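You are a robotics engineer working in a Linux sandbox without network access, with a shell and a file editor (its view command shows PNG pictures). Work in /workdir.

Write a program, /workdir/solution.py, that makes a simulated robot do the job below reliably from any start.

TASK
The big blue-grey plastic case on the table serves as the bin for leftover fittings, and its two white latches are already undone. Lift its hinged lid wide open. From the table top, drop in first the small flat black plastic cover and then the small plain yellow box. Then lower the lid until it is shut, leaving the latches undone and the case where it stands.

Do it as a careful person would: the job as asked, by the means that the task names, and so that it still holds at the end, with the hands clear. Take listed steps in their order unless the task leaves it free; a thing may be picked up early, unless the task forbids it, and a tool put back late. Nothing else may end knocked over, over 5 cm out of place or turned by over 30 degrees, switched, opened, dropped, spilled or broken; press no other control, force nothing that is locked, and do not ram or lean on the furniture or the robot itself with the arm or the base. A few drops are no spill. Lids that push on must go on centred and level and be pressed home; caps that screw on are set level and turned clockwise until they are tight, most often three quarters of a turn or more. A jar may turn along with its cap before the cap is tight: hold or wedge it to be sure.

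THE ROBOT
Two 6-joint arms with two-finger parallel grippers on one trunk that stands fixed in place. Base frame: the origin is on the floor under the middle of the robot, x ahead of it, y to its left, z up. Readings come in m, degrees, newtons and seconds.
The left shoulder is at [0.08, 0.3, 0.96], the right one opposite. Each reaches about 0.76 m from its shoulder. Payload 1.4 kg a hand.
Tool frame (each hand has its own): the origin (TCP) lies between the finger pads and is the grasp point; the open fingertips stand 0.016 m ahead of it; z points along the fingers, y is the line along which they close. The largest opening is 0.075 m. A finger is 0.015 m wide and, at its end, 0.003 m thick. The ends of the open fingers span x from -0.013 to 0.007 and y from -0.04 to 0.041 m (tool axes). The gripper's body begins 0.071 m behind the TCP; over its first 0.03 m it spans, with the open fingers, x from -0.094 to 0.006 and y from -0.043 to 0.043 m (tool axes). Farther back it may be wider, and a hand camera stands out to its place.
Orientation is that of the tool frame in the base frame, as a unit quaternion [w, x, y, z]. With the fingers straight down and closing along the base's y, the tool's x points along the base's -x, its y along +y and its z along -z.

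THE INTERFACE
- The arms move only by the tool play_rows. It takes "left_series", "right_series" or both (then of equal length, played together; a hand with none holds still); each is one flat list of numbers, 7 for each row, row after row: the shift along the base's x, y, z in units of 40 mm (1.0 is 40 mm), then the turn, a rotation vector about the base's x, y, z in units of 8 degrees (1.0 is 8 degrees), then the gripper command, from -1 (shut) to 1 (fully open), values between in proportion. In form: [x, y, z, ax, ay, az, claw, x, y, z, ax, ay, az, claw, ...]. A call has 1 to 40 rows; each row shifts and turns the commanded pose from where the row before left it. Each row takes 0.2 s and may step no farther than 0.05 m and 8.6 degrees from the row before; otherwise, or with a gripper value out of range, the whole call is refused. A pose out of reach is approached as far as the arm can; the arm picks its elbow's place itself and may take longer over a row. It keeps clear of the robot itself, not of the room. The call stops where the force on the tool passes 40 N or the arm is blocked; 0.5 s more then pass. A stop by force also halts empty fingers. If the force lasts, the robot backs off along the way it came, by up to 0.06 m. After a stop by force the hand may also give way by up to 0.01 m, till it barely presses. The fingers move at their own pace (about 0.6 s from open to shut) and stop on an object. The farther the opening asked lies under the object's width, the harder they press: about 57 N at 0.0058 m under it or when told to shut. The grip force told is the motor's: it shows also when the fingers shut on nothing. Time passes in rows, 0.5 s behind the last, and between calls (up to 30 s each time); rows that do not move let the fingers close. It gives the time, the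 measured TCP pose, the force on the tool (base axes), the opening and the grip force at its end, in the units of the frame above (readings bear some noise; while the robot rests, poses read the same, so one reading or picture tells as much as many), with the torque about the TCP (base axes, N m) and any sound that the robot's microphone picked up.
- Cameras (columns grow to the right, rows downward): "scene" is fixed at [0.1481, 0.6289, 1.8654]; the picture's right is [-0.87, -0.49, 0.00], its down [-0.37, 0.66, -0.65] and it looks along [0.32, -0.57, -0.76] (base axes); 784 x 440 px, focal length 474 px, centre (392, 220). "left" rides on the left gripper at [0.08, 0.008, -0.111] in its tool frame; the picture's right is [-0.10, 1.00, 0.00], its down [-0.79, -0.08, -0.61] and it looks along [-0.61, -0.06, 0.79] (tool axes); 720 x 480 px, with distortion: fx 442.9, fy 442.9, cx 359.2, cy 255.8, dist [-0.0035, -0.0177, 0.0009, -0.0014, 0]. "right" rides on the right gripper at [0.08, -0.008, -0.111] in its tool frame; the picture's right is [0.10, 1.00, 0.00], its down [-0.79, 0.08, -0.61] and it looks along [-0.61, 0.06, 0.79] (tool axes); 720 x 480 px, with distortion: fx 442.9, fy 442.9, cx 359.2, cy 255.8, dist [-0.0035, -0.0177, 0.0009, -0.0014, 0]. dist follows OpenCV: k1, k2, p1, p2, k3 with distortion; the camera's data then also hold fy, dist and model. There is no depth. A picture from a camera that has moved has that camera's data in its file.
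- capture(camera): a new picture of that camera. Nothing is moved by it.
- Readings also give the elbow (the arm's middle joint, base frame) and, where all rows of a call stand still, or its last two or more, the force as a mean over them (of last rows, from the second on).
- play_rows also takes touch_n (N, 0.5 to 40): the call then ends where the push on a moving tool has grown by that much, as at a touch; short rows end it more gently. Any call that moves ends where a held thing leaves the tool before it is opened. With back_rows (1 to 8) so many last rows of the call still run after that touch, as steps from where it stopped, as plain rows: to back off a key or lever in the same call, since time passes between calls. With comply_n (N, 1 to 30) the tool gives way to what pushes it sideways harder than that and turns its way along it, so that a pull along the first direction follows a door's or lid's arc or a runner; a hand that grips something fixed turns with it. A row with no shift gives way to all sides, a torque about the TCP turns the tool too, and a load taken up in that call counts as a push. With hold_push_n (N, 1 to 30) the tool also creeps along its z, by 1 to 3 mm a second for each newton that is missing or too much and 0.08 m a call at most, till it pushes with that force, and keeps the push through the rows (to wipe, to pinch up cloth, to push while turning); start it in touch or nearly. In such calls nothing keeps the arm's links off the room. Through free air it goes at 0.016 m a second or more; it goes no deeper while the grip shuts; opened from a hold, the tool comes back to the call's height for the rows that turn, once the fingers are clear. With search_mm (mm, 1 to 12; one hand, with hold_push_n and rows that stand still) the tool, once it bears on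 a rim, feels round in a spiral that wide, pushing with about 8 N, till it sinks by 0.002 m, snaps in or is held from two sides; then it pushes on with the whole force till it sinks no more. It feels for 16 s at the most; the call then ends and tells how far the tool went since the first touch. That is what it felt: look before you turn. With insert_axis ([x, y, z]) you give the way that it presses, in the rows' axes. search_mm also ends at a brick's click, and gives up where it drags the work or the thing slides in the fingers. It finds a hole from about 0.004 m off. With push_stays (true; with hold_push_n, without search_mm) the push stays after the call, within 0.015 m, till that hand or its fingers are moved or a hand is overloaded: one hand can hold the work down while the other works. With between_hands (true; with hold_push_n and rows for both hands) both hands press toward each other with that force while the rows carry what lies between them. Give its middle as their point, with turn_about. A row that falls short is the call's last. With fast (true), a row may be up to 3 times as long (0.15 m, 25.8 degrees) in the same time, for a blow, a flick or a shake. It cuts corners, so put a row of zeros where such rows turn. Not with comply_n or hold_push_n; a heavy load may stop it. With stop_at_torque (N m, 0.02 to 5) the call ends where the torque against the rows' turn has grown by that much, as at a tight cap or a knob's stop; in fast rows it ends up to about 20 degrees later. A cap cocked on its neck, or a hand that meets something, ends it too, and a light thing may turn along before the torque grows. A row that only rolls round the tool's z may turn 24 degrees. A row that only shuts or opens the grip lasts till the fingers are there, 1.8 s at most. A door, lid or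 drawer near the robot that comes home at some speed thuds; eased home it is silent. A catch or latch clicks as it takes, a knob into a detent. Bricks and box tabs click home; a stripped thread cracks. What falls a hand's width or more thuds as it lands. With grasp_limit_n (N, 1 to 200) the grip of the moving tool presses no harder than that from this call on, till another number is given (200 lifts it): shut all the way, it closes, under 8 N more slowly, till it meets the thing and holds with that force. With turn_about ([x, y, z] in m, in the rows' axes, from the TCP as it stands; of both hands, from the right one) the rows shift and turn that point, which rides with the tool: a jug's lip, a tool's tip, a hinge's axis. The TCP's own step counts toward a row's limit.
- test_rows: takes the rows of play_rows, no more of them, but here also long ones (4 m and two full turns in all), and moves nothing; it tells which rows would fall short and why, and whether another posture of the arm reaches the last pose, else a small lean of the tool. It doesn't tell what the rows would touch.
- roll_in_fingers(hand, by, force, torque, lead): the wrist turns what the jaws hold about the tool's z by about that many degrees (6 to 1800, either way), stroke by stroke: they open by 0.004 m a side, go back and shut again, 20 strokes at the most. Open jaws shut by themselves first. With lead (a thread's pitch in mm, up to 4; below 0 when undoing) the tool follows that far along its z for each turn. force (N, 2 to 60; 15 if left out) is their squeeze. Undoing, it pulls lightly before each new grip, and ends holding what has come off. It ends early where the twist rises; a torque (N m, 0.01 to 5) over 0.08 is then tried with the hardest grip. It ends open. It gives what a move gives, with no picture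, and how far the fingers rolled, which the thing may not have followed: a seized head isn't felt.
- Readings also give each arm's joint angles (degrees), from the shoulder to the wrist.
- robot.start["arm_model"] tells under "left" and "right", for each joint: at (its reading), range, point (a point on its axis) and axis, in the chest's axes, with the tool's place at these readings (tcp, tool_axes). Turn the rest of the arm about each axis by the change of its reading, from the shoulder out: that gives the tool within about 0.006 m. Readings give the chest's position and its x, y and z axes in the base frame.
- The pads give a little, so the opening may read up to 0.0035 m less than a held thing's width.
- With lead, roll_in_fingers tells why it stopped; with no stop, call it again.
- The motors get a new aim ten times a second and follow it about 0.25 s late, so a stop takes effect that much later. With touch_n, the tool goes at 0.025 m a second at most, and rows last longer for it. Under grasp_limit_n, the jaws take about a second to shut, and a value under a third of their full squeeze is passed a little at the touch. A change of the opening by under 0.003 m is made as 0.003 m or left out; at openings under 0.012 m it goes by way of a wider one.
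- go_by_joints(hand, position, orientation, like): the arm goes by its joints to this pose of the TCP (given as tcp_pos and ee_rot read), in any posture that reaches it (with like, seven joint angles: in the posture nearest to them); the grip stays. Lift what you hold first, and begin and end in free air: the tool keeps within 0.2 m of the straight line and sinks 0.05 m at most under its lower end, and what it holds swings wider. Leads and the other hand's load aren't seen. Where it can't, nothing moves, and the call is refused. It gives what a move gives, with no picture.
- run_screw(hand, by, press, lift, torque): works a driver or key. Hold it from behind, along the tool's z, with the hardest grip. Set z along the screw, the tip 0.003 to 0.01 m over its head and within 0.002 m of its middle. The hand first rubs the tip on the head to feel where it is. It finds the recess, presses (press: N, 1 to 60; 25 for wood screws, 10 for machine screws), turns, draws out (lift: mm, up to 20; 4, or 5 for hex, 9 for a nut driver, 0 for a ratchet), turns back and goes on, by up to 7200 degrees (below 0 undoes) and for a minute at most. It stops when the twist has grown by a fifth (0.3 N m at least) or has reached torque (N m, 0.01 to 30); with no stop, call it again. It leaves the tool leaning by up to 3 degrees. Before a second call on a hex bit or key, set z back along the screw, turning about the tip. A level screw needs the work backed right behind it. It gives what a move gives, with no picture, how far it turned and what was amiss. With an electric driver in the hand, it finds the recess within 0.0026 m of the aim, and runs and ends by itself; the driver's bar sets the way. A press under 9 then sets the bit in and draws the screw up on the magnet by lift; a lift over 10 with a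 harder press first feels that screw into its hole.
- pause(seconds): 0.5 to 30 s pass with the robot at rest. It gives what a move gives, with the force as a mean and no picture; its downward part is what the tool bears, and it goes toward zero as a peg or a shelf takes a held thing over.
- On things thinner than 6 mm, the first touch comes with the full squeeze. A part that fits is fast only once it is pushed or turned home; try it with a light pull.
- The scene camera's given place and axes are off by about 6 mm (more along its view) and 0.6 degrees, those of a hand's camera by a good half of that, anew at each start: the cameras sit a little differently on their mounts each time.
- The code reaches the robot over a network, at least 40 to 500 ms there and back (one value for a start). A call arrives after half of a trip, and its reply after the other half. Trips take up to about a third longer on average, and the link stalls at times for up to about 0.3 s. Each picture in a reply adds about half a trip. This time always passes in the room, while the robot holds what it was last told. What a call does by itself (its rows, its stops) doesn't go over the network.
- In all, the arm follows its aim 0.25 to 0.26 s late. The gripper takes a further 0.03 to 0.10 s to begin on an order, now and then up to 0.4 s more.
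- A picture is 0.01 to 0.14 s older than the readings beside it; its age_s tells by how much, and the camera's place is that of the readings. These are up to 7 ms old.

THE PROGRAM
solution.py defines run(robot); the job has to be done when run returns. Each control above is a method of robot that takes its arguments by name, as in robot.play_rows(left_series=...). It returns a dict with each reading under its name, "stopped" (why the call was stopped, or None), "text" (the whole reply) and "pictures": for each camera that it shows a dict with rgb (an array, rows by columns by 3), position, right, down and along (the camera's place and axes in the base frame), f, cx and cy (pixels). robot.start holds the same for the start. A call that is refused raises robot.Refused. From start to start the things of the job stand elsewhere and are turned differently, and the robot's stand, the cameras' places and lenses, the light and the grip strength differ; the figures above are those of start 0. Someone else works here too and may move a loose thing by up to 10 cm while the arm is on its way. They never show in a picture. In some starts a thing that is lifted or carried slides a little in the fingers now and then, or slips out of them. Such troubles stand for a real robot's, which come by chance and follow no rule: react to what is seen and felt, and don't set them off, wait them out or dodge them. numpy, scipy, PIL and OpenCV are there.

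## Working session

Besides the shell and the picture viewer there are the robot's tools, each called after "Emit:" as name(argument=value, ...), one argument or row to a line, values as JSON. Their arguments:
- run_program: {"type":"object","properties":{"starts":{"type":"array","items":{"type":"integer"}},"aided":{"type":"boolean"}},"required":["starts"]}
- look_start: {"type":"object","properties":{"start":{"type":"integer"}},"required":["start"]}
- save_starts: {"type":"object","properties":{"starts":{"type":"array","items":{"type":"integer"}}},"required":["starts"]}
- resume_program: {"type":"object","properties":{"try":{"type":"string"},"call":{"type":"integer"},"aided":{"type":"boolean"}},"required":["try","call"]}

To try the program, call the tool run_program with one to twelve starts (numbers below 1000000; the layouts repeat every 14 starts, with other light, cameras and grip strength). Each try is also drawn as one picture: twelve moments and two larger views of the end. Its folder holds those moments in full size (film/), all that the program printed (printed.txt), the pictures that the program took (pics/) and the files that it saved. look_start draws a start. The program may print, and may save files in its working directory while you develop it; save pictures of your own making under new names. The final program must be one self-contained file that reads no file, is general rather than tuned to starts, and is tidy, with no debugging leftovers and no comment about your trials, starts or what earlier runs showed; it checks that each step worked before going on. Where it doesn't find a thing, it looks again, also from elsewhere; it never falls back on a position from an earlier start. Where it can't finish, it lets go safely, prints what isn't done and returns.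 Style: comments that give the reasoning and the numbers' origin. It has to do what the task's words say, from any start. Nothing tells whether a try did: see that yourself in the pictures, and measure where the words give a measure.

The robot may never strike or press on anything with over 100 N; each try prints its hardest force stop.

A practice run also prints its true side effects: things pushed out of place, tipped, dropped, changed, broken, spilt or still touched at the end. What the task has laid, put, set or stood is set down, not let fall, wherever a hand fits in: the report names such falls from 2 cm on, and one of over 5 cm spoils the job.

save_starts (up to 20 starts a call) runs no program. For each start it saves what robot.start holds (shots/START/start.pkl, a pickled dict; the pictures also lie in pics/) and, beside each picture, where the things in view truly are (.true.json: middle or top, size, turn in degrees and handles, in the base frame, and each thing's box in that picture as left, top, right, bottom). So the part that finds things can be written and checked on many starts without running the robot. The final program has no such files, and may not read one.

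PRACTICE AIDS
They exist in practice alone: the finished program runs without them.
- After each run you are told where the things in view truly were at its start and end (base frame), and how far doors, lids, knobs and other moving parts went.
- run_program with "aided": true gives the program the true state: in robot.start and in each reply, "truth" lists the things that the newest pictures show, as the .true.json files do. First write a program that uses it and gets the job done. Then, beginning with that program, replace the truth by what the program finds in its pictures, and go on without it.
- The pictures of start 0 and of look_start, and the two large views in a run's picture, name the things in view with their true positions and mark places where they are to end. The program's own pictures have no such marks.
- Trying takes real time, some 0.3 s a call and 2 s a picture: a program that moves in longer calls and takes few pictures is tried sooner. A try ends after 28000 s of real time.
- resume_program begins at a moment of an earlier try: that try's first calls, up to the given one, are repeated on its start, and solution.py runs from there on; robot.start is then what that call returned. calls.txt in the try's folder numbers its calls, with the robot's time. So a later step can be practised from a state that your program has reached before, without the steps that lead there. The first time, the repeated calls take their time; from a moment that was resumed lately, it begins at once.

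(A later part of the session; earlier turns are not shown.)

```bash
cd /workdir && cat src/e_job.py
```

```text
# ---------------------------------------------------------------- the job

# The two holds on the lid, as tool poses in the case's frame; `out` draws the hand back from it.
# Their headings and leans are those that keep the wrists inside their limits all the way.
def hook(angle, out=0.0):
    """The open right hand, with the tip of its lower finger 1 cm under the tab."""
    tip = lid_pose(angle)((-0.015, -0.151 - out, 0.108))
    return Pose(pos=tip) @ pointing(85, 76, 90) @ shift(0.001, OPENING / 2, -FINGERTIP)


def over_tab(angle):
    """The same finger on top of the lid, 2 cm behind its front edge."""
    return shift(0, 0.03, 0.022) @ hook(angle)


def cage(angle, out=0.0):
    """The left hand, with one finger over and one under the lid's left edge, 22 cm from the hinge."""
    return lid_pose(angle) @ shift(-0.1665 - out, -0.072, 0.114) @ pointing(5, 90, 90)


HANDOVER = 24    # the gap beside the left hand is then 9 cm, enough for its lower finger and body
DIP = 2.1        # the hook goes in this much under the lid's angle: 11 mm under the tab
WIDE_OPEN = 88   # from here on the lid stands by itself
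ANY_ANGLE = (*range(0, WIDE_OPEN, 10), *range(WIDE_OPEN, LID_STOP + 1, 2))
NEARLY_SHUT = (0, 1, 2, 4, 7, 10, 15, 20)
SQUEEZE = 12     # newtons: many times either thing's weight, and no harm to a light box

# Tool poses in the case's frame from which each hand's camera sees most of the case.
OVERVIEW = {"left": shift(-0.26, -0.05, 0.22) @ pointing(0, 40, 0),
            "right": shift(0.03, -0.42, 0.19) @ pointing(80, 25, 0)}
# Joint angles from which it sees the table ahead, from high above anything on it.
LOOKOUT = {"left": np.array([-15, -30, 82, 93, 0, 0]), "right": np.array([30, -20, 72, 93, 0, 0])}
# Places in the case's frame to look at for a thing: before the case first, then all round it
# as far as the arms reach. A look covers about 10 cm to each side.
SEARCH = [(0.03, -0.29), (-0.05, -0.23), (0.15, -0.25), (-0.03, -0.38), (-0.15, -0.28), (0.27, -0.2),
          (0.12, -0.35), (-0.26, -0.12), (0.29, -0.05), (-0.27, 0.05)]


class Job:
    def __init__(self, robot):
        self.robot, self.estimate = robot, Estimate()
        self.arms = {hand: Arm(robot, self.estimate, hand) for hand in BASES}
        self.left, self.right = self.arms["left"], self.arms["right"]
        self.case = self.estimate.case
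        self.lid = None              # its angle, once the case is found
        self.calibrated = {"scene"}  # cameras whose mounts need no look at the fingers any more
        self.on_table = {}           # each thing's box, as last seen
        self.missed = None           # the last of those boxes that a hand did not find there
        self.replan = False          # whether a hand has just seen the thing a little beyond its reach
        self.seen_at = []            # every place on the table where a thing has been
        self.in_case = []            # the room that the things take up in the case
        self.holding = None          # the grasp on the thing that is being carried
        self.rng = np.random.default_rng(0)

    # ---- seeing

    def picture(self, name):
        """A new view from this camera, with the robot's own parts masked."""
        at_rest = self.robot.pause(seconds=0.5)  # pictures are a little older than their readings
        for arm in self.arms.values():
            arm.read(at_rest)
        own = self.arms.get(name)
        view = View(self.robot.capture(camera=name)["pictures"][name], name, own and own.q)
        if name not in self.calibrated and self.estimate.see_fingers(view, own.opening):
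            self.calibrated.add(name)
        self.estimate.correct(view)
        for arm in self.arms.values():
            for part in arm_parts(arm.hand, arm.angles(), arm.opening, arm is own):
                view.hide(part)
        return view

    def sees_case(self, view, lid_angles=None):
        """Whether the view shows the case with its lid at one of these angles; if so, note which."""
        angle = self.estimate.see_case(view, [self.lid] if lid_angles is None else lid_angles)
        if angle is not None:
            self.lid = angle
        return angle is not None

    def look_at(self, target, hands=BASES, unlike=None):
        """A view of this point from whichever of these hands sees it best, or None if none can."""
        options = {hand: viewpoint(hand, target, self.scenery(), unlike, self.rng) for hand in hands}
        hand = min(options, key=lambda hand: options[hand][0])
        if options[hand][0] == np.inf:
            return None
        arm = self.take_turn(hand)
        arm.grip = OPENING
        self.go(arm, options[hand][1])
        return self.picture(hand)

    def survey(self, arm, lid_angles=None):
        """See the case with this hand's camera, from other places if need be."""
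        self.go_by_case(arm, OVERVIEW[arm.hand])
        if self.sees_case(self.picture(arm.hand), lid_angles):
            return
        for x in (-0.12, 0, -0.19):  # along its front edge
            view = self.look_at(self.case()((x, -0.14, 0.11)), [arm.hand])
            if view and self.sees_case(view, lid_angles):
                return
        raise Trouble(f"the {arm.hand} hand's camera does not make out the case")

    def find_case(self):
        for arm in self.arms.values():
            if arm.pose().pos[2] < TABLE + 0.1:  # up first, so as not to sweep over the table
                arm.slide(shift(0, 0, 0.1) @ arm.pose())
            arm.swing([PARKED[arm.hand]])
        for name in ("scene", "left", "right"):
            if name in self.arms:
                self.arms[name].swing([LOOKOUT[name]])
            view = self.picture(name)
            if name in self.arms:
                self.arms[name].swing([PARKED[name]])
            self.estimate.guess_case(spot_case(view))
            if self.sees_case(view, [0]):
                return
        raise Trouble("the case is not to be seen")

    def measure_lid(self):
        """Find how far the lid is open, with both hands away from it."""
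        self.estimate.loosen_case()
        self.park(self.left)
        self.park(self.right)
        if not self.sees_case(self.picture("scene"), ANY_ANGLE):
            self.survey(self.left, ANY_ANGLE)

    # ---- getting about

    def scenery(self):
        return placed(self.case(), open_case(self.lid))

    def around(self, thing):
        """What a hand has to keep clear of when it reaches for this thing."""
        return self.scenery() + [b for other, b in self.on_table.items() if other != thing]

    def go(self, arm, goal, load=(), **options):
        """Swing to these joint angles, above all that may stand on the table and clear of the case."""
        points = np.vstack([hand_points(max(arm.opening, arm.grip)), *load])
        other = self.arms[OTHER[arm.hand]]
        obstacles = self.scenery() + [CLUTTER] + arm_boxes(other.hand, other.q)
        arm.swing(route(arm.hand, arm.angles(), goal, points, obstacles), **options)

    def go_by_case(self, arm, pose):
        arm.grip = OPENING
        self.go(arm, inverse(arm.hand, self.case() @ pose))

    def lift(self, arm, points, obstacles):
        """Rise to the height of travel: directly if that is free, else back along the fingers first."""
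        ways = [way_out(arm.hand, arm.pose(), back, points) for back in (0, 0.03, 0.06)]
        costs = tightness(arm.hand, np.array(ways), points, obstacles) + (0, 0.005, 0.01)
        arm.swing(ways[costs.argmin()][1:], 3, pace=0.025)

    def park(self, arm):
        if abs(arm.angles() - PARKED[arm.hand]).max() > 10:
            self.go(arm, PARKED[arm.hand])

    def take_turn(self, hand):
        """One arm works over the table at a time."""
        self.park(self.arms[OTHER[hand]])
        return self.arms[hand]

    # ---- the lid

    def lead(self, arm, hold, start, end, pace):
        """Move a hand along the lid's arc, in steps of 2 degrees."""
        angles = np.linspace(start, end, int(abs(end - start) / 2) + 2)[1:]
        arm.follow(inverse(arm.hand, self.case() @ hold(angles)), pace=pace)

    def angle_at(self, arm, hold):
        """The lid angle that this hand stands at, or None if it is over 3 cm from that hold's arc."""
        angles = np.arange(-5, LID_STOP + 5, 0.2)
        gaps = np.linalg.norm((self.case() @ hold(angles)).pos - arm.pose().pos, axis=1)
        return angles[gaps.argmin()] if gaps.min() < 0.03 else None

    def hook_angle(self):
        """The angle of a lid that rests on the right hand's lower fingertip."""
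        _, y, z = (self.case().inv() @ self.right.pose())((0, -OPENING / 2, FINGERTIP)) - HINGE
        return np.degrees(np.arctan2(z, -y)) - 1.3  # the tab's underside is 7 mm over the hinge

    def approach_tab(self, lid_angles):
        """Bring the right hand before the tab, with two looks on the way; False if both fail."""
        self.go_by_case(self.right, hook(max(self.lid, 8), 0.1))
        seen = False
        for above, out in ((1, 0.075), (-1.5, 0.035)):
            self.right.slide(self.case() @ hook(self.lid + above, out))
            seen |= self.sees_case(self.picture("right"), lid_angles)
        return seen

    def lift_by_tab(self):
        """Put the hook under the tab and lift the lid to the handover. Returns the angle asked.

        The soft arm trails what is asked by about 1 degree for each newton that the lid takes."""
        asked = self.lid - DIP
        self.right.slide(self.case() @ hook(asked), pace=0.01)
        self.right.settle(self.case() @ hook(asked))
        while (missing := HANDOVER - self.hook_angle()) > 1:
            if asked - self.hook_angle() > 25:
                raise Trouble("the lid does not give way")
            step = min(missing, 8)
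            self.lead(self.right, hook, asked, asked + step, 0.01)
            asked += step
        return asked

    def lower_by_tab(self, start):
        """Ease the lid home, lower the hook until it is free of the tab, and draw it out."""
        self.lead(self.right, hook, start, min(start, 6), 0.01)
        self.lead(self.right, hook, min(start, 6), -DIP, 0.005)
        self.right.settle(self.case() @ hook(-DIP), 0.003)
        self.right.slide(self.case() @ hook(-1.5, 0.04), pace=0.015)
        self.right.slide(self.case() @ hook(4, 0.09))
        self.lid = 0

    def unhook(self, start, lid):
        """Take the hook from under a lid that the left hand has taken over at this angle."""
        self.lead(self.right, hook, start, lid - 4, 0.01)
        self.right.slide(self.case() @ hook(lid - 4, 0.08))

    def enter_cage(self):
        """Put the left fingers round the lid's edge; False if a light pinch does not find it there.

        The edge is about 25 mm thick. With play between the fingers, the hinge alone guides it."""
        before = self.case() @ cage(self.lid, 0.06)  # the lag is mended with the fingertips 13 mm short of it
        self.left.slide(before, pace=0.015)
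        self.left.settle(before, 0.003)
        self.left.settle(self.case() @ cage(self.lid), rounds=1)
        self.left.set_grip(0, grasp_limit_n=5)
        found = 0.014 < self.left.opening < 0.036
        self.left.set_grip(0.042)
        if not found:
            self.leave_cage(self.lid)
        return found

    def leave_cage(self, angle):
        self.left.set_grip(OPENING)
        self.left.slide(self.case() @ cage(angle, 0.09))

    def swing_open(self):
        """Lead the lid in the left hand to just short of its stop, and leave it standing."""
        self.lead(self.left, cage, self.lid, LID_STOP - 1, 0.015)
        self.lid = LID_STOP - 1
        self.leave_cage(self.lid)

    def take_shut_lid(self):
        """Lift the lid by its tab and hand it over to the left hand; False if that fails."""
        self.survey(self.right)
        self.survey(self.left)
        self.go_by_case(self.left, cage(HANDOVER, 0.08))
        self.sees_case(self.picture("left"))
        if not self.approach_tab([self.lid]):
            return False
        asked = self.lift_by_tab()
        self.lid = self.hook_angle()
        self.sees_case(self.picture("left"), [0, *self.lid + np.arange(-6, 5, 2)])
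        if self.lid == 0 or not self.enter_cage():
            self.lower_by_tab(asked)
            return False
        handover, self.lid = self.lid, self.lid + 10  # off the hook, yet under its upper finger
        self.lead(self.left, cage, handover, self.lid, 0.01)
        self.unhook(asked, handover)
        return True

    def take_open_lid(self):
        """Take a lid that stands open into the left hand; False if that fails."""
        self.park(self.right)
        self.survey(self.left)
        self.go_by_case(self.left, cage(self.lid - 10, 0.09))  # seen edge-on it has too little outline
        self.sees_case(self.picture("left"), self.lid + np.arange(-6, 7, 2))
        self.lid = min(self.lid, LID_STOP - 3)
        return self.enter_cage()

    def open_lid(self):
        for _ in range(3):
            if self.take_shut_lid() if self.lid < HANDOVER else self.take_open_lid():
                self.swing_open()
            self.measure_lid()
            if self.lid >= WIDE_OPEN:
                return
        raise Trouble("the lid does not stay open")

    def lower_lid(self):
        """Lower the lid with the left hand, take it over by its tab and ease it home."""
        self.survey(self.right)
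        if not self.take_open_lid():
            return
        self.lead(self.left, cage, self.lid, HANDOVER, 0.015)
        self.left.set_grip(OPENING)
        self.lid = HANDOVER - 6  # it sinks with the lower finger
        self.estimate.loosen_case()
        self.approach_tab(self.lid + np.arange(-3, 4))  # unseen will do: there is room under it now
        asked = self.lift_by_tab()
        self.leave_cage(HANDOVER)
        self.lower_by_tab(asked)

    def press_lid(self):
        """Press down a lid that its weight does not shut; asking 10 degrees too far gives 10 N."""
        self.go_by_case(self.right, over_tab(self.lid + 12))
        self.lead(self.right, over_tab, self.lid + 12, -10, 0.01)
        self.lead(self.right, over_tab, -10, 12, 0.02)

    def shut_lid(self):
        for _ in range(4):
            if self.lid > HANDOVER + 10:
                self.lower_lid()
            elif self.lid > 0:
                self.press_lid()
            self.measure_lid()
            if self.lid < HANDOVER:  # a narrow gap only shows from near
                self.survey(self.right, NEARLY_SHUT)
                self.park(self.right)
            if self.lid == 0:
                return
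        raise Trouble("the lid does not shut")

    # ---- the two things

    def find(self, thing, near=None):
        """Note where the thing rests on the table; False if it is nowhere to be seen.

        Something of its colour on the floor can pass for it in one view, but not at the same
        place from a second side. So each sighting gets up to three more looks."""
        places = [self.case()((x, y, 0.02)) for x, y in SEARCH]
        for place in places if near is None else [near, *places]:
            earlier, eye = None, None
            for _ in range(4):
                view = self.look_at(place, unlike=eye)
                if view is None:
                    break
                self.sees_case(view)
                seen = spot_thing(view, thing, placed(self.case(), case_body() + case_lid(self.lid)))
                if seen is None:
                    break
                if earlier and same_place(earlier.box, seen.box) and max(earlier.score, seen.score) > SURE:
                    self.on_table[thing] = grounded(max(earlier, seen, key=lambda each: each.score).box)
                    self.seen_at.append(self.on_table[thing].pose.pos)
                    return True
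                earlier, eye, place = seen, view.pose.pos, seen.box.pose.pos
        self.on_table.pop(thing, None)
        return False

    def choose_grasp(self, thing):
        """The easiest grasp and its spot in the case, or two Nones if there is no such pair.

        With the fingers inside, the camera, 14 cm from them, must not dip among the things outside."""
        obstacles = placed(self.case(), open_case(self.lid, beside=0.2)) + self.in_case
        plans = [(grasp, spot_in_case(grasp, self.case(), obstacles))
                 for hand in BASES for grasp in grasps(hand, self.on_table[thing], self.around(thing))]
        return min((plan for plan in plans if plan[1].cost < 1),
                   key=lambda plan: plan[0].cost + plan[1].cost, default=(None, None))

    def reach(self, thing, grasp):
        """Bring the fingers to the thing. Returns the pose there, or None if it lies otherwise.

        A last look from just before it takes out the errors that the arm has in this posture.
        A shift of over 2 cm means that it has been moved, unless it is then found where it was."""
        arm, resting = self.take_turn(grasp.hand), self.on_table[thing]
        arm.grip = grasp.opening
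        self.go(arm, grasp.way[-1])
        arm.swing(grasp.way[-2:1:-1], 3)
        view = self.picture(arm.hand)
        self.sees_case(view)
        seen = examine(view, thing, resting, 0.01)
        within = 0.04 if self.missed is not None and same_place(self.missed, resting) else 0.02
        there = seen.score > LIKELY and same_place(resting, seen.box, within)
        goal = seen.box.pose @ resting.pose.inv() @ grasp.pose
        if not there:
            print(f"The {thing.name} is not where it was seen.")
            self.missed = resting
        elif joint_room(inverse(arm.hand, goal)) < -2:
            self.on_table[thing], self.replan = grounded(seen.box), True
        if not there or self.replan:
            arm.swing(grasp.way[3:], 3)
            return None
        short = goal @ shift(0, 0, -0.008)  # the lag is mended before the fingertips near the table
        arm.slide(goal @ shift(0, 0, -0.025), pace=0.015)
        arm.slide(short, pace=0.01)
        arm.settle(short, 0.002)
        arm.settle(goal)
        return goal

    def pull_clear(self, thing):
        """Drag a flat thing out from what hems it in, under the shut fingertips; False if it can't be."""
        obstacles = self.around(thing)
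        under_case = self.case()(surface(box((-0.165, 0.165), (-0.115, 0.115), (0, 0))))  # 3 cm may overhang
        pull, plan = best_drag(self.on_table[thing], np.r_[self.seen_at, under_case], obstacles)
        if plan is None:
            return False
        arm, goal = self.arms[plan.hand], self.reach(thing, plan)
        if goal is not None:
            arm.slide(shift(0, 0, -0.015) @ goal, pace=0.005)  # about 5 N on the soft arm
            arm.settle(shift(*pull) @ arm.pose(), 0.005, rounds=2)  # the pull, then what friction held back
            self.lift(arm, hand_points(0), obstacles)
        return True

    def grips_something(self, arm):
        """Shut the fingers until they stand still: both things are thicker than 8 mm every way.

        Under a force limit they go about 17 mm a second, so a reading may catch them on their way."""
        for _ in range(5):
            before = arm.opening
            with suppress(Stopped):  # by a thing that slips out just then
                arm.set_grip(0, grasp_limit_n=SQUEEZE)
                if not 0.008 < arm.opening < before - 0.002:
                    break
        return arm.opening > 0.008

    def release(self, grasp):
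        arm = self.arms[grasp.hand]
        arm.set_grip(grasp.width + RELEASE)
        self.holding = None
        self.lift(arm, hand_points(arm.grip), self.scenery())

    def carry(self, thing, grasp, spot):
        """Take the thing from between the fingers into the case, and let go of it there.

        Returns whether it was held all the way, and where it last was."""
        arm, load = self.arms[grasp.hand], surface(grasp.held)
        held = self.grips_something(arm) and abs(arm.opening - grasp.width) < 0.007  # across, not askew
        if held:
            self.holding = grasp
            try:
                self.lift(arm, np.r_[hand_points(grasp.width), load], self.around(thing))
                self.go(arm, spot.way[-1], [load], step=3, pace=0.025)
                arm.swing(spot.way[-2::-1], 2, pace=0.015)
            except Stopped:  # a slip stops the move, too
                if self.grips_something(arm):
                    raise
            held = self.grips_something(arm)
        if not held:
            print(f"The {thing.name} {'slipped out of' if self.holding else 'is not well in'} the fingers.")
        last_place = (arm.pose() @ grasp.held.pose).pos
        self.release(grasp)
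        if held and self.grips_something(arm):
            self.holding = grasp
            raise Trouble(f"the {thing.name} stays in the fingers")
        return held, last_place

    def stow(self, thing):
        """Get the thing from the table into the case, whatever happens to it on the way."""
        place = self.on_table[thing].pose.pos if thing in self.on_table else None
        over_case, pulls = False, 0
        for _ in range(10):
            known, self.replan = self.replan, False
            if not (known or self.find(thing, place)):
                if over_case:  # it slipped above the case and lies nowhere round it
                    break
                raise Trouble(f"the {thing.name} is not to be seen")
            place, over_case = self.on_table[thing].pose.pos, False
            grasp, spot = self.choose_grasp(thing)
            # A grasp that costs over 0.04 is both tight and skew.
            if (grasp is None or grasp.cost > 0.04) and pulls < 3 and self.pull_clear(thing):
                pulls += 1
            elif grasp is None:
                raise Trouble(f"no hand can get round the {thing.name}")
            elif self.reach(thing, grasp) is not None:
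                delivered, place = self.carry(thing, grasp, spot)
                if delivered:
                    break
                over_case = (abs(self.case().inv()(place)[:2]) < INSIDE + 0.03).all()
                place[2] = TABLE + 0.02
        else:
            raise Trouble(f"the {thing.name} could not be held")
        self.on_table.pop(thing, None)
        self.in_case.append(Box(shift(*place[:2], TABLE + CONTENTS), np.array([0.035, 0.035, 0.02])))

    def stow_cover(self):
        self.find(YELLOW_BOX)  # so as not to knock it over
        self.stow(COVER)

    # ---- when a step fails

    def put_back(self):
        """Set a thing that is still held down where it was taken from."""
        if grasp := self.holding:
            arm, load = self.arms[grasp.hand], surface(grasp.held)
            self.lift(arm, np.r_[hand_points(grasp.width), load], self.scenery())
            self.go(arm, grasp.way[-1], [load], step=3, pace=0.025)
            arm.swing(grasp.way[-2::-1], 2, pace=0.01)
            self.release(grasp)

    def leave_lid(self):
        """Take a lid that rests on a hand to where it stays by itself: wide open, or shut."""
        caged, hooked = self.angle_at(self.left, cage), self.angle_at(self.right, hook)
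        if caged is None:
            if hooked is not None:
                self.lower_by_tab(hooked)
            return
        if hooked is not None:
            self.unhook(hooked, min(hooked, caged - 6))
        self.lid = caged
        self.swing_open()

    def rise(self):
        for arm in self.arms.values():
            self.lift(arm, hand_points(arm.opening), self.scenery())

    def let_go(self):
        """Leave everything at rest and take the hands away, as far as each part of that can be done."""
        for part in (self.put_back, self.leave_lid, self.rise, self.measure_lid):
            with suppress(Trouble, self.robot.Refused):
                part()

    def manage(self, step):
        """Do a step, anew if it fails; False, with the hands clear, if it fails three times."""
        for _ in range(3):
            try:
                step()
                return True
            except (Trouble, self.robot.Refused) as trouble:
                print(f"Trouble: {trouble}.")
                if self.lid is not None:  # else the hands have not been near anything yet
                    self.let_go()
        return False


def run(robot):
    job = Job(robot)
    steps = [("find the case", job.find_case),
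             ("open the lid", job.open_lid),
             ("put in the black cover", job.stow_cover),
             ("put in the yellow box", partial(job.stow, YELLOW_BOX)),
             ("shut the lid", job.shut_lid)]
    while steps and job.manage(steps[0][1]):
        steps.pop(0)
    if steps:
        print("Not done:", "; ".join(name for name, _ in steps))
    else:
        print("Done: the cover and the box are in the case, and its lid is shut.")
```

View /workdir/dev/z.png

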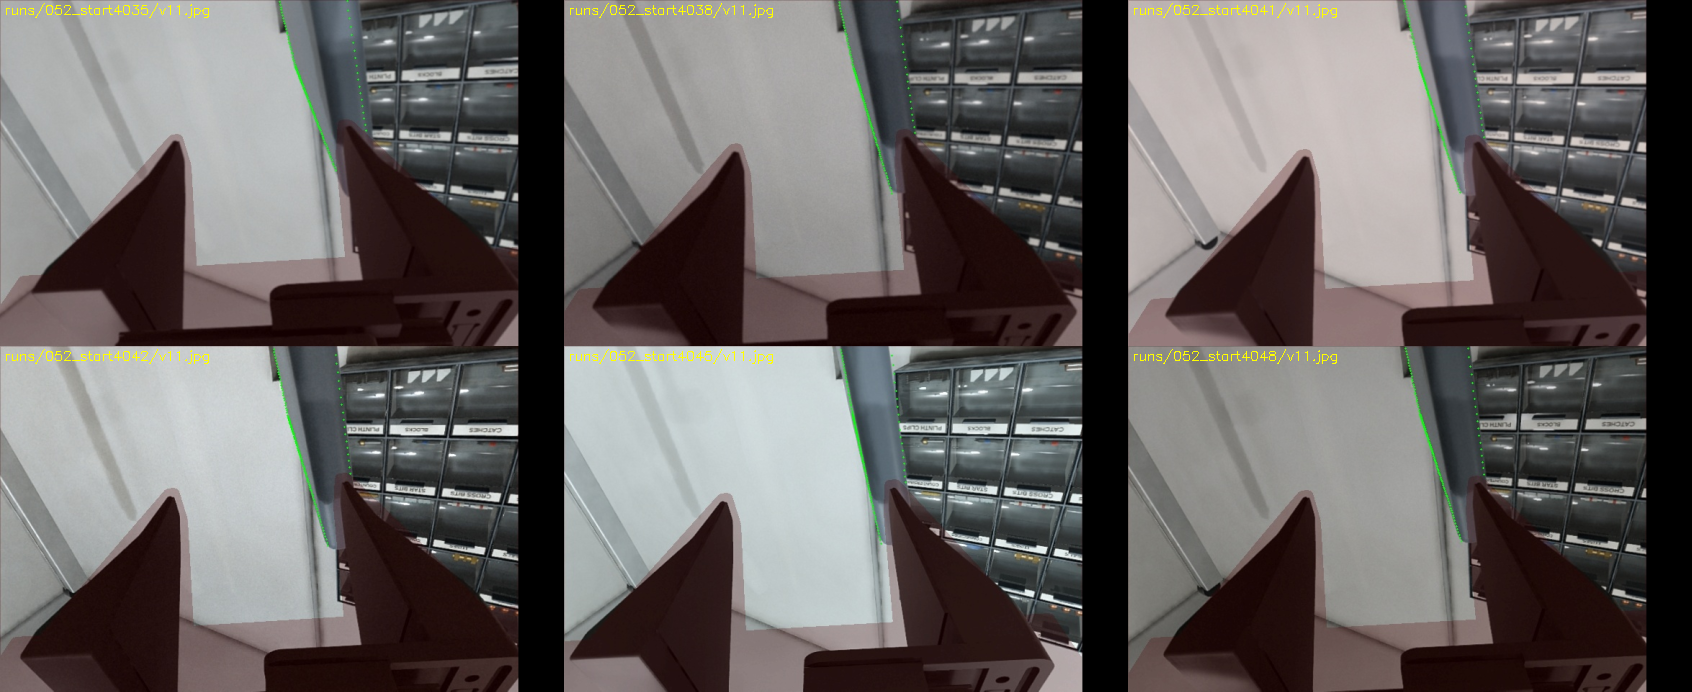

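```bash
cd /workdir && cat src/a_geom.py src/d_arm.py
```

```text
"""Open the blue case, put in the black cover and then the yellow box, and shut the lid.

Seeing. The case and the two things are modelled as boxes, and their outlines are fitted to the
pictures. The hands truly lie some degrees from where they are read, so a Kalman filter estimates
the errors of joints and cameras along with the case's place, and each fine move follows a look
from the hand that makes it.

The lid. Only a tab at its front edge gives a hold on the shut lid, and no arm can follow that tab
all the way up. So one finger of the right hand lifts the tab a little, the left hand takes the
lid's side edge loosely between its fingers and swings it open. Shutting is the same backwards.

The things. Grasps, and places low in the case to let go at, are searched for among the poses that
the joints allow. A thing that has been moved or has slipped is looked for and taken again.

Lengths are in metres and angles in degrees, unless a comment says otherwise.
"""
import itertools
from collections import namedtuple
from contextlib import suppress
from functools import partial
from statistics import median_low

import cv2
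import numpy as np
from scipy.ndimage import map_coordinates
from scipy.spatial.transform import Rotation

X, Y, Z = np.eye(3)


class Trouble(Exception):
    """A step did not work."""


# ---------------------------------------------------------------- geometry

class Pose:
    """A rigid motion, or an array of them: a @ b chains two, and a(points) applies one."""

    def __init__(self, rot=np.eye(3), pos=(0, 0, 0)):
        self.rot, self.pos = np.asarray(rot, float), np.asarray(pos, float)
        if self.rot.shape[:-1] != self.pos.shape:
            self.pos = self.pos + np.zeros(self.rot.shape[:-1])
            self.rot = self.rot + np.zeros(self.pos.shape + (3,))

    def __getitem__(self, index):
        return Pose(self.rot[index], self.pos[index])

    def __matmul__(self, other):
        return Pose(self.rot @ other.rot, (self.rot @ other.pos[..., None])[..., 0] + self.pos)

    def __call__(self, points):
        pos = self.pos if np.ndim(points) == 1 else self.pos[..., None, :]
        return np.asarray(points) @ self.rot.swapaxes(-1, -2) + pos

    def inv(self):
        return Pose(self.rot.swapaxes(-1, -2)) @ Pose(pos=-self.pos)

    def moved(self, step):
        """Shifted by step[:3] and turned by step[3:] about its own origin, in the outer axes."""
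        turned = Rotation.from_rotvec(step[..., 3:], degrees=True).as_matrix() @ self.rot
        return Pose(turned, self.pos + step[..., :3])

    def step_to(self, other):
        turned = Rotation.from_matrix(other.rot @ self.rot.swapaxes(-1, -2)).as_rotvec(degrees=True)
        return np.concatenate([other.pos - self.pos, turned], -1)


def shift(x, y, z):
    return Pose(pos=np.stack(np.broadcast_arrays(x, y, z), -1))


def turn(axis, angle):
    cross, angle = np.cross(np.eye(3), axis), np.radians(angle)[..., None, None]
    return Pose(np.eye(3) + np.sin(angle) * cross + (1 - np.cos(angle)) * (cross @ cross))


def pointing(heading, lean, roll):
    """A tool that leans from straight down toward a compass heading, rolled about its own z."""
    return turn(Z, heading) @ turn(Y, 180 - lean) @ turn(Z, roll)


def yaw_of(pose):
    return np.degrees(np.arctan2(pose.rot[1, 0], pose.rot[0, 0]))


def combinations(*choices):
    """One flat array for each list of choices, which together hold every combination."""
    return [grid.ravel() for grid in np.meshgrid(*choices, indexing="ij")]


# A box with half these sizes and edges rounded by `radius`. It is `marked` if it has the colour
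# by which the thing is told from its surroundings.
Box = namedtuple("Box", "pose half radius marked", defaults=(0, False))


def box(xs, ys, zs, radius=0, marked=False):
    spans = np.sort([xs, ys, zs])
    return Box(shift(*spans.mean(1)), (spans[:, 1] - spans[:, 0]) / 2, radius, marked)


def placed(pose, boxes):
    return [b._replace(pose=pose @ b.pose) for b in boxes]


def surface(b):
    """Points of a box: its corners, and the middles of its edges, its faces and itself."""
    return b.pose(np.array(list(itertools.product((-1, 0, 1), repeat=3))) * b.half)


def distances(boxes, points, margins=0):
    """Each point's distance from the nearest box, less that box's margin; below zero inside one."""
    columns = np.ascontiguousarray(points.reshape(-1, 3).T)
    nearest = np.inf
    for b, margin in zip(boxes, np.broadcast_to(margins, len(boxes))):
        out = abs(b.pose.rot.T @ (columns - b.pose.pos[:, None])) - b.half[:, None]
        distance = np.linalg.norm(np.maximum(out, 0), axis=0) + np.minimum(out.max(0), 0)
        nearest = np.minimum(nearest, distance - margin)
    return nearest.reshape(points.shape[:-1])


# ---------------------------------------------------------------- the things

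# The sizes in this section are measured on the things themselves; where they stand is seen anew.
TABLE = 0.88

# `rests` holds the half sizes for each way in which a thing can rest, the upright one last: the
# cover is 80 x 40 x 16 mm and the box 78 x 42 x 30 mm. `contrast` is the step in its colour map
# between the thing and the table where the light suits it least.
Thing = namedtuple("Thing", "name colour rests radius contrast")
COVER = Thing("black cover", "black", ((0.04, 0.02, 0.008), (0.04, 0.008, 0.02)), 0.003, 0.7)
YELLOW_BOX = Thing("yellow box", "yellow",
                   ((0.039, 0.021, 0.015), (0.039, 0.015, 0.021), (0.021, 0.015, 0.039)), 0.002, 0.3)

# The case's frame stands on the table under its middle, with y from the latches to the hinge.
HINGE = np.array([0, 0.148, 0.101])
LID_STOP = 100                      # the lid opens no farther
INSIDE = np.array([0.187, 0.137])   # from the middle to the walls
CONTENTS = 0.025                    # height of the fittings that lie in it


def lid_pose(angle):
    return shift(*HINGE) @ turn(X, -angle) @ shift(*-HINGE)


def case_body():
    """The blue tub, its white label, and the two white latches, which stand out when undone."""
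    boxes = [box((-0.195, 0.195), (-0.144, 0.144), (0, 0.1), 0.005, True),
             box((-0.044, 0.044), (-0.1455, -0.14), (0.0265, 0.05))]
    undone = shift(0, -0.146, 0.074) @ turn(X, 80)
    for xs in ((-0.1325, -0.088), (0.088, 0.1325)):
        boxes += placed(undone, [box(xs, (-0.008, 0.001), (-0.003, 0.055), 0.001),
                                 box(xs, (-0.023, 0.0105), (0.052, 0.058), 0.001)])
    return boxes


def case_lid(angle):
    """The blue lid, and the tab that stands out 16 mm from its front edge."""
    return placed(lid_pose(angle), [box((-0.197, 0.197), (-0.144, 0.146), (0.104, 0.1245), 0.006, True),
                                    box((-0.0415, 0.0415), (-0.1605, -0.138), (0.108, 0.118), 0.004)])


def open_case(angle, beside=0.0):
    """The case with four walls in place of the solid tub, for a hand that reaches into it.

    The walls can be made thicker, to take in whatever stands up to this far beside them."""
    x, y = 0.195 + beside, 0.145 + beside
    walls = [box((side * INSIDE[0], side * x), (-y, y), (0, 0.1)) for side in (-1, 1)]
    walls += [box((-x, x), (side * INSIDE[1], side * y), (0, 0.1)) for side in (-1, 1)]
    return walls + case_body()[1:] + case_lid(angle)


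# The table with all that stands on it within reach, but for the case: nothing there is 10 cm high.
CLUTTER = box((0, 2), (-2, 2), (0, TABLE + 0.1))


# ---------------------------------------------------------------- the arms' build

# From the robot's arm model. The joints are counted here as heading, shoulder, elbow and wrist
# pitch (each from straight on), sideways tilt and roll. The limits lie a few degrees inside the
# true ones, and the elbow never straightens, where the arm could not follow a row.
BASES = {"left": np.array([0.06, 0.3, 0.96]), "right": np.array([0.06, -0.3, 0.96])}
SHOULDER_OUT = 0.02
LINKS = np.array([0.264, 0.2522, 0.074])
WRIST_TO_TCP = np.array([0.0442, 0, 0.1663])
JOINT_LOW = np.array([-140, -85, 22, -71, -84, -114])
JOINT_HIGH = np.array([140, 115, 157, 99, 84, 114])

# From the gripper's description, in the tool's axes.
OPENING = 0.075
FINGERTIP = 0.016
CAMERA = np.array([0.08, 0, -0.111])
# Sections of a finger, which widens from its given tip to the given body: z, least x, thickness.
FINGER = np.array([(0.016, -0.009, 0.003), (0, -0.014, 0.007), (-0.02, -0.028, 0.012),
                   (-0.04, -0.055, 0.017), (-0.062, -0.094, 0.023)])


def arm_points(hand, q):
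    """Shoulder, elbow, end of the forearm and wrist."""
    pitch = np.radians(np.cumsum(q[..., 1:4], -1))
    links = LINKS[:, None] * np.stack([np.sin(pitch), 0 * pitch, np.cos(pitch)], -1)
    return BASES[hand] + turn(Z, q[..., 0])(np.cumsum(np.insert(links, 0, SHOULDER_OUT * X, -2), -2))


def forward(hand, q):
    """The tool's pose for these joint angles."""
    wrist = turn(Z, q[..., 0]) @ turn(Y, q[..., 1:4].sum(-1)) @ turn(X, -q[..., 4]) @ turn(Z, q[..., 5])
    return Pose(wrist.rot, arm_points(hand, q)[..., -1, :]) @ shift(*WRIST_TO_TCP)


def inverse(hand, pose):
    """Joint angles for a tool pose. Out of reach they come with a straight elbow."""
    x, y, z = np.moveaxis(pose(-WRIST_TO_TCP) - BASES[hand], -1, 0)
    heading = np.arctan2(y, x)
    tool = turn(Z, -np.degrees(heading)) @ pose
    ahead, aside, upward = np.moveaxis(tool.rot[..., 2], -1, 0)
    pitch, side = np.arctan2(ahead, upward) % (2 * np.pi), np.arcsin(np.clip(aside, -1, 1))
    upper, fore, last = LINKS
    out, up = np.hypot(x, y) - SHOULDER_OUT - last * np.sin(pitch), z - last * np.cos(pitch)
    elbow = np.arccos(np.clip((out**2 + up**2 - upper**2 - fore**2) / (2 * upper * fore), -1, 1))
    shoulder = np.arctan2(out, up) - np.arctan2(fore * np.sin(elbow), upper + fore * np.cos(elbow))
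    rest = (turn(X, np.degrees(side)) @ turn(Y, -np.degrees(pitch)) @ tool).rot
    roll = np.arctan2(rest[..., 1, 0], rest[..., 0, 0])
    return np.degrees(np.stack([heading, shoulder, elbow, pitch - shoulder - elbow, side, roll], -1))


def joint_room(q):
    return np.minimum(q - JOINT_LOW, JOINT_HIGH - q).min(-1)


def finger_points(opening, side):
    return np.array([(x, side * (opening / 2 + y), z) for z, back, thick in FINGER
                     for x in np.linspace(back, 0.007, 2 + int(-back / 0.02)) for y in (0, thick)])


def hand_points(opening):
    """Points on the fingers, the gripper's body, and the camera with its bracket."""
    body = itertools.product(np.linspace(-0.094, 0.006, 5), (-0.045, 0, 0.045), (-0.071, -0.1))
    camera = CAMERA + 0.02 * np.r_[np.eye(3), -np.eye(3), [(-1.5, 0, 0), (-3, 0, 0)]]
    return np.vstack([finger_points(opening, -1), finger_points(opening, 1), list(body), camera])


def link_ends(hand, q):
    """The arm's middle line, from the shoulder to the gripper's motor."""
    return np.concatenate([arm_points(hand, q), forward(hand, q)([(-0.044, 0, -0.12)])], -2)


def arm_parts(hand, q, opening, from_own_camera):
    """Clouds of points whose convex hulls cover the arm in a picture."""
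    tool = forward(hand, q)
    if from_own_camera:
        rail = box((-0.09, 0.009), (-0.065, 0.065), (-0.085, -0.06))
        return [tool(finger_points(opening, side)) for side in (-1, 1)] + [tool(surface(rail))]
    ends, ball = link_ends(hand, q), 0.05 * np.r_[np.eye(3), -np.eye(3)]
    return [tool(hand_points(opening))] + [np.r_[a + ball, b + ball] for a, b in zip(ends, ends[1:])]


def arm_boxes(hand, q):
    """The arm as an obstacle to the other one; the robot keeps their middles about 0.15 apart."""
    ends = np.r_[link_ends(hand, q), [forward(hand, q).pos]]
    return [Box(Pose(Rotation.align_vectors([b - a], [Z])[0].as_matrix(), (a + b) / 2),
                0.1 + np.linalg.norm(b - a) / 2 * Z) for a, b in zip(ends, ends[1:])]


# ---------------------------------------------------------------- moving

class Stopped(Trouble):
    """A move ended before its last row."""


class Arm:
    """One arm. `told` and `q` are as read, `aim` is the commanded pose and `grip` the opening asked.

    `pace` is in metres a row, and a row takes 0.2 s."""

    def __init__(self, robot, estimate, hand):
        self.robot, self.estimate, self.hand = robot, estimate, hand
        self.read(robot.start)
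        self.aim, self.grip = self.told, OPENING

    def read(self, reply):
        w, *xyz = reply[self.hand + "_ee_rot"]
        self.told = Pose(Rotation.from_quat([*xyz, w]).as_matrix(), reply[self.hand + "_tcp_pos"])
        self.q = inverse(self.hand, self.told)
        self.opening = reply[self.hand + "_width"]

    def angles(self):
        """The true joint angles, as far as they are known."""
        return self.q + self.estimate.offsets(self.hand)

    def pose(self):
        return forward(self.hand, self.angles())

    def play(self, readings, pace=0.045, **options):
        """Send the motors through these joint readings. Rows count in 40 mm and 8 degrees, 40 a call."""
        rows, turn_pace = [], min(8, 400 * pace)
        for q in readings:
            step = self.aim.step_to(forward(self.hand, q))
            self.aim = self.aim.moved(step)
            count = int(max(np.linalg.norm(step[:3]) / pace, np.linalg.norm(step[3:]) / turn_pace)) + 1
            rows += [[*step[:3] / count / 0.04, *step[3:] / count / 8, 2 * self.grip / OPENING - 1]] * count
        for first in range(0, len(rows), 40):
            series = np.ravel(rows[first:first + 40]).tolist()
            reply = self.robot.play_rows(**{self.hand + "_series": series}, **options)
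            self.read(reply)
            if reply["stopped"] or "out of reach" in reply["text"]:
                self.aim = self.told  # as the robot has it after a stop
                raise Stopped(f"the {self.hand} arm was stopped: {reply['stopped'] or 'out of reach'}")

    def set_grip(self, opening, **options):
        self.grip = np.clip(opening, 0, OPENING)
        self.play([inverse(self.hand, self.aim)] * 3, **options)

    def follow(self, path, **options):
        """Move through these true joint angles, using up the limits' margin if need be."""
        if joint_room(np.array(path)).min() < -4:
            raise Trouble(f"the {self.hand} arm cannot reach where it has to")
        self.play(np.array(path) - self.estimate.offsets(self.hand), **options)

    def swing(self, stops, step=5, **options):
        """Move to each of these joint angles in turn, with all joints in step."""
        stops = [self.angles(), *stops]
        self.follow(np.concatenate([between(a, b, step) for a, b in zip(stops, stops[1:])]), **options)

    def slide(self, goal, **options):
        """Move the tool along a straight line."""
        self.follow(inverse(self.hand, straight(self.pose(), goal)), **options)

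    def settle(self, goal, tolerance=0.0015, rounds=4):
        """Friction and weight leave each joint short of its aim: ask for what is missing on top."""
        for _ in range(rounds):
            if np.linalg.norm(self.pose().pos - goal.pos) < tolerance:
                break
            self.play([inverse(self.hand, self.aim) + inverse(self.hand, goal) - self.angles()], pace=0.01)
```

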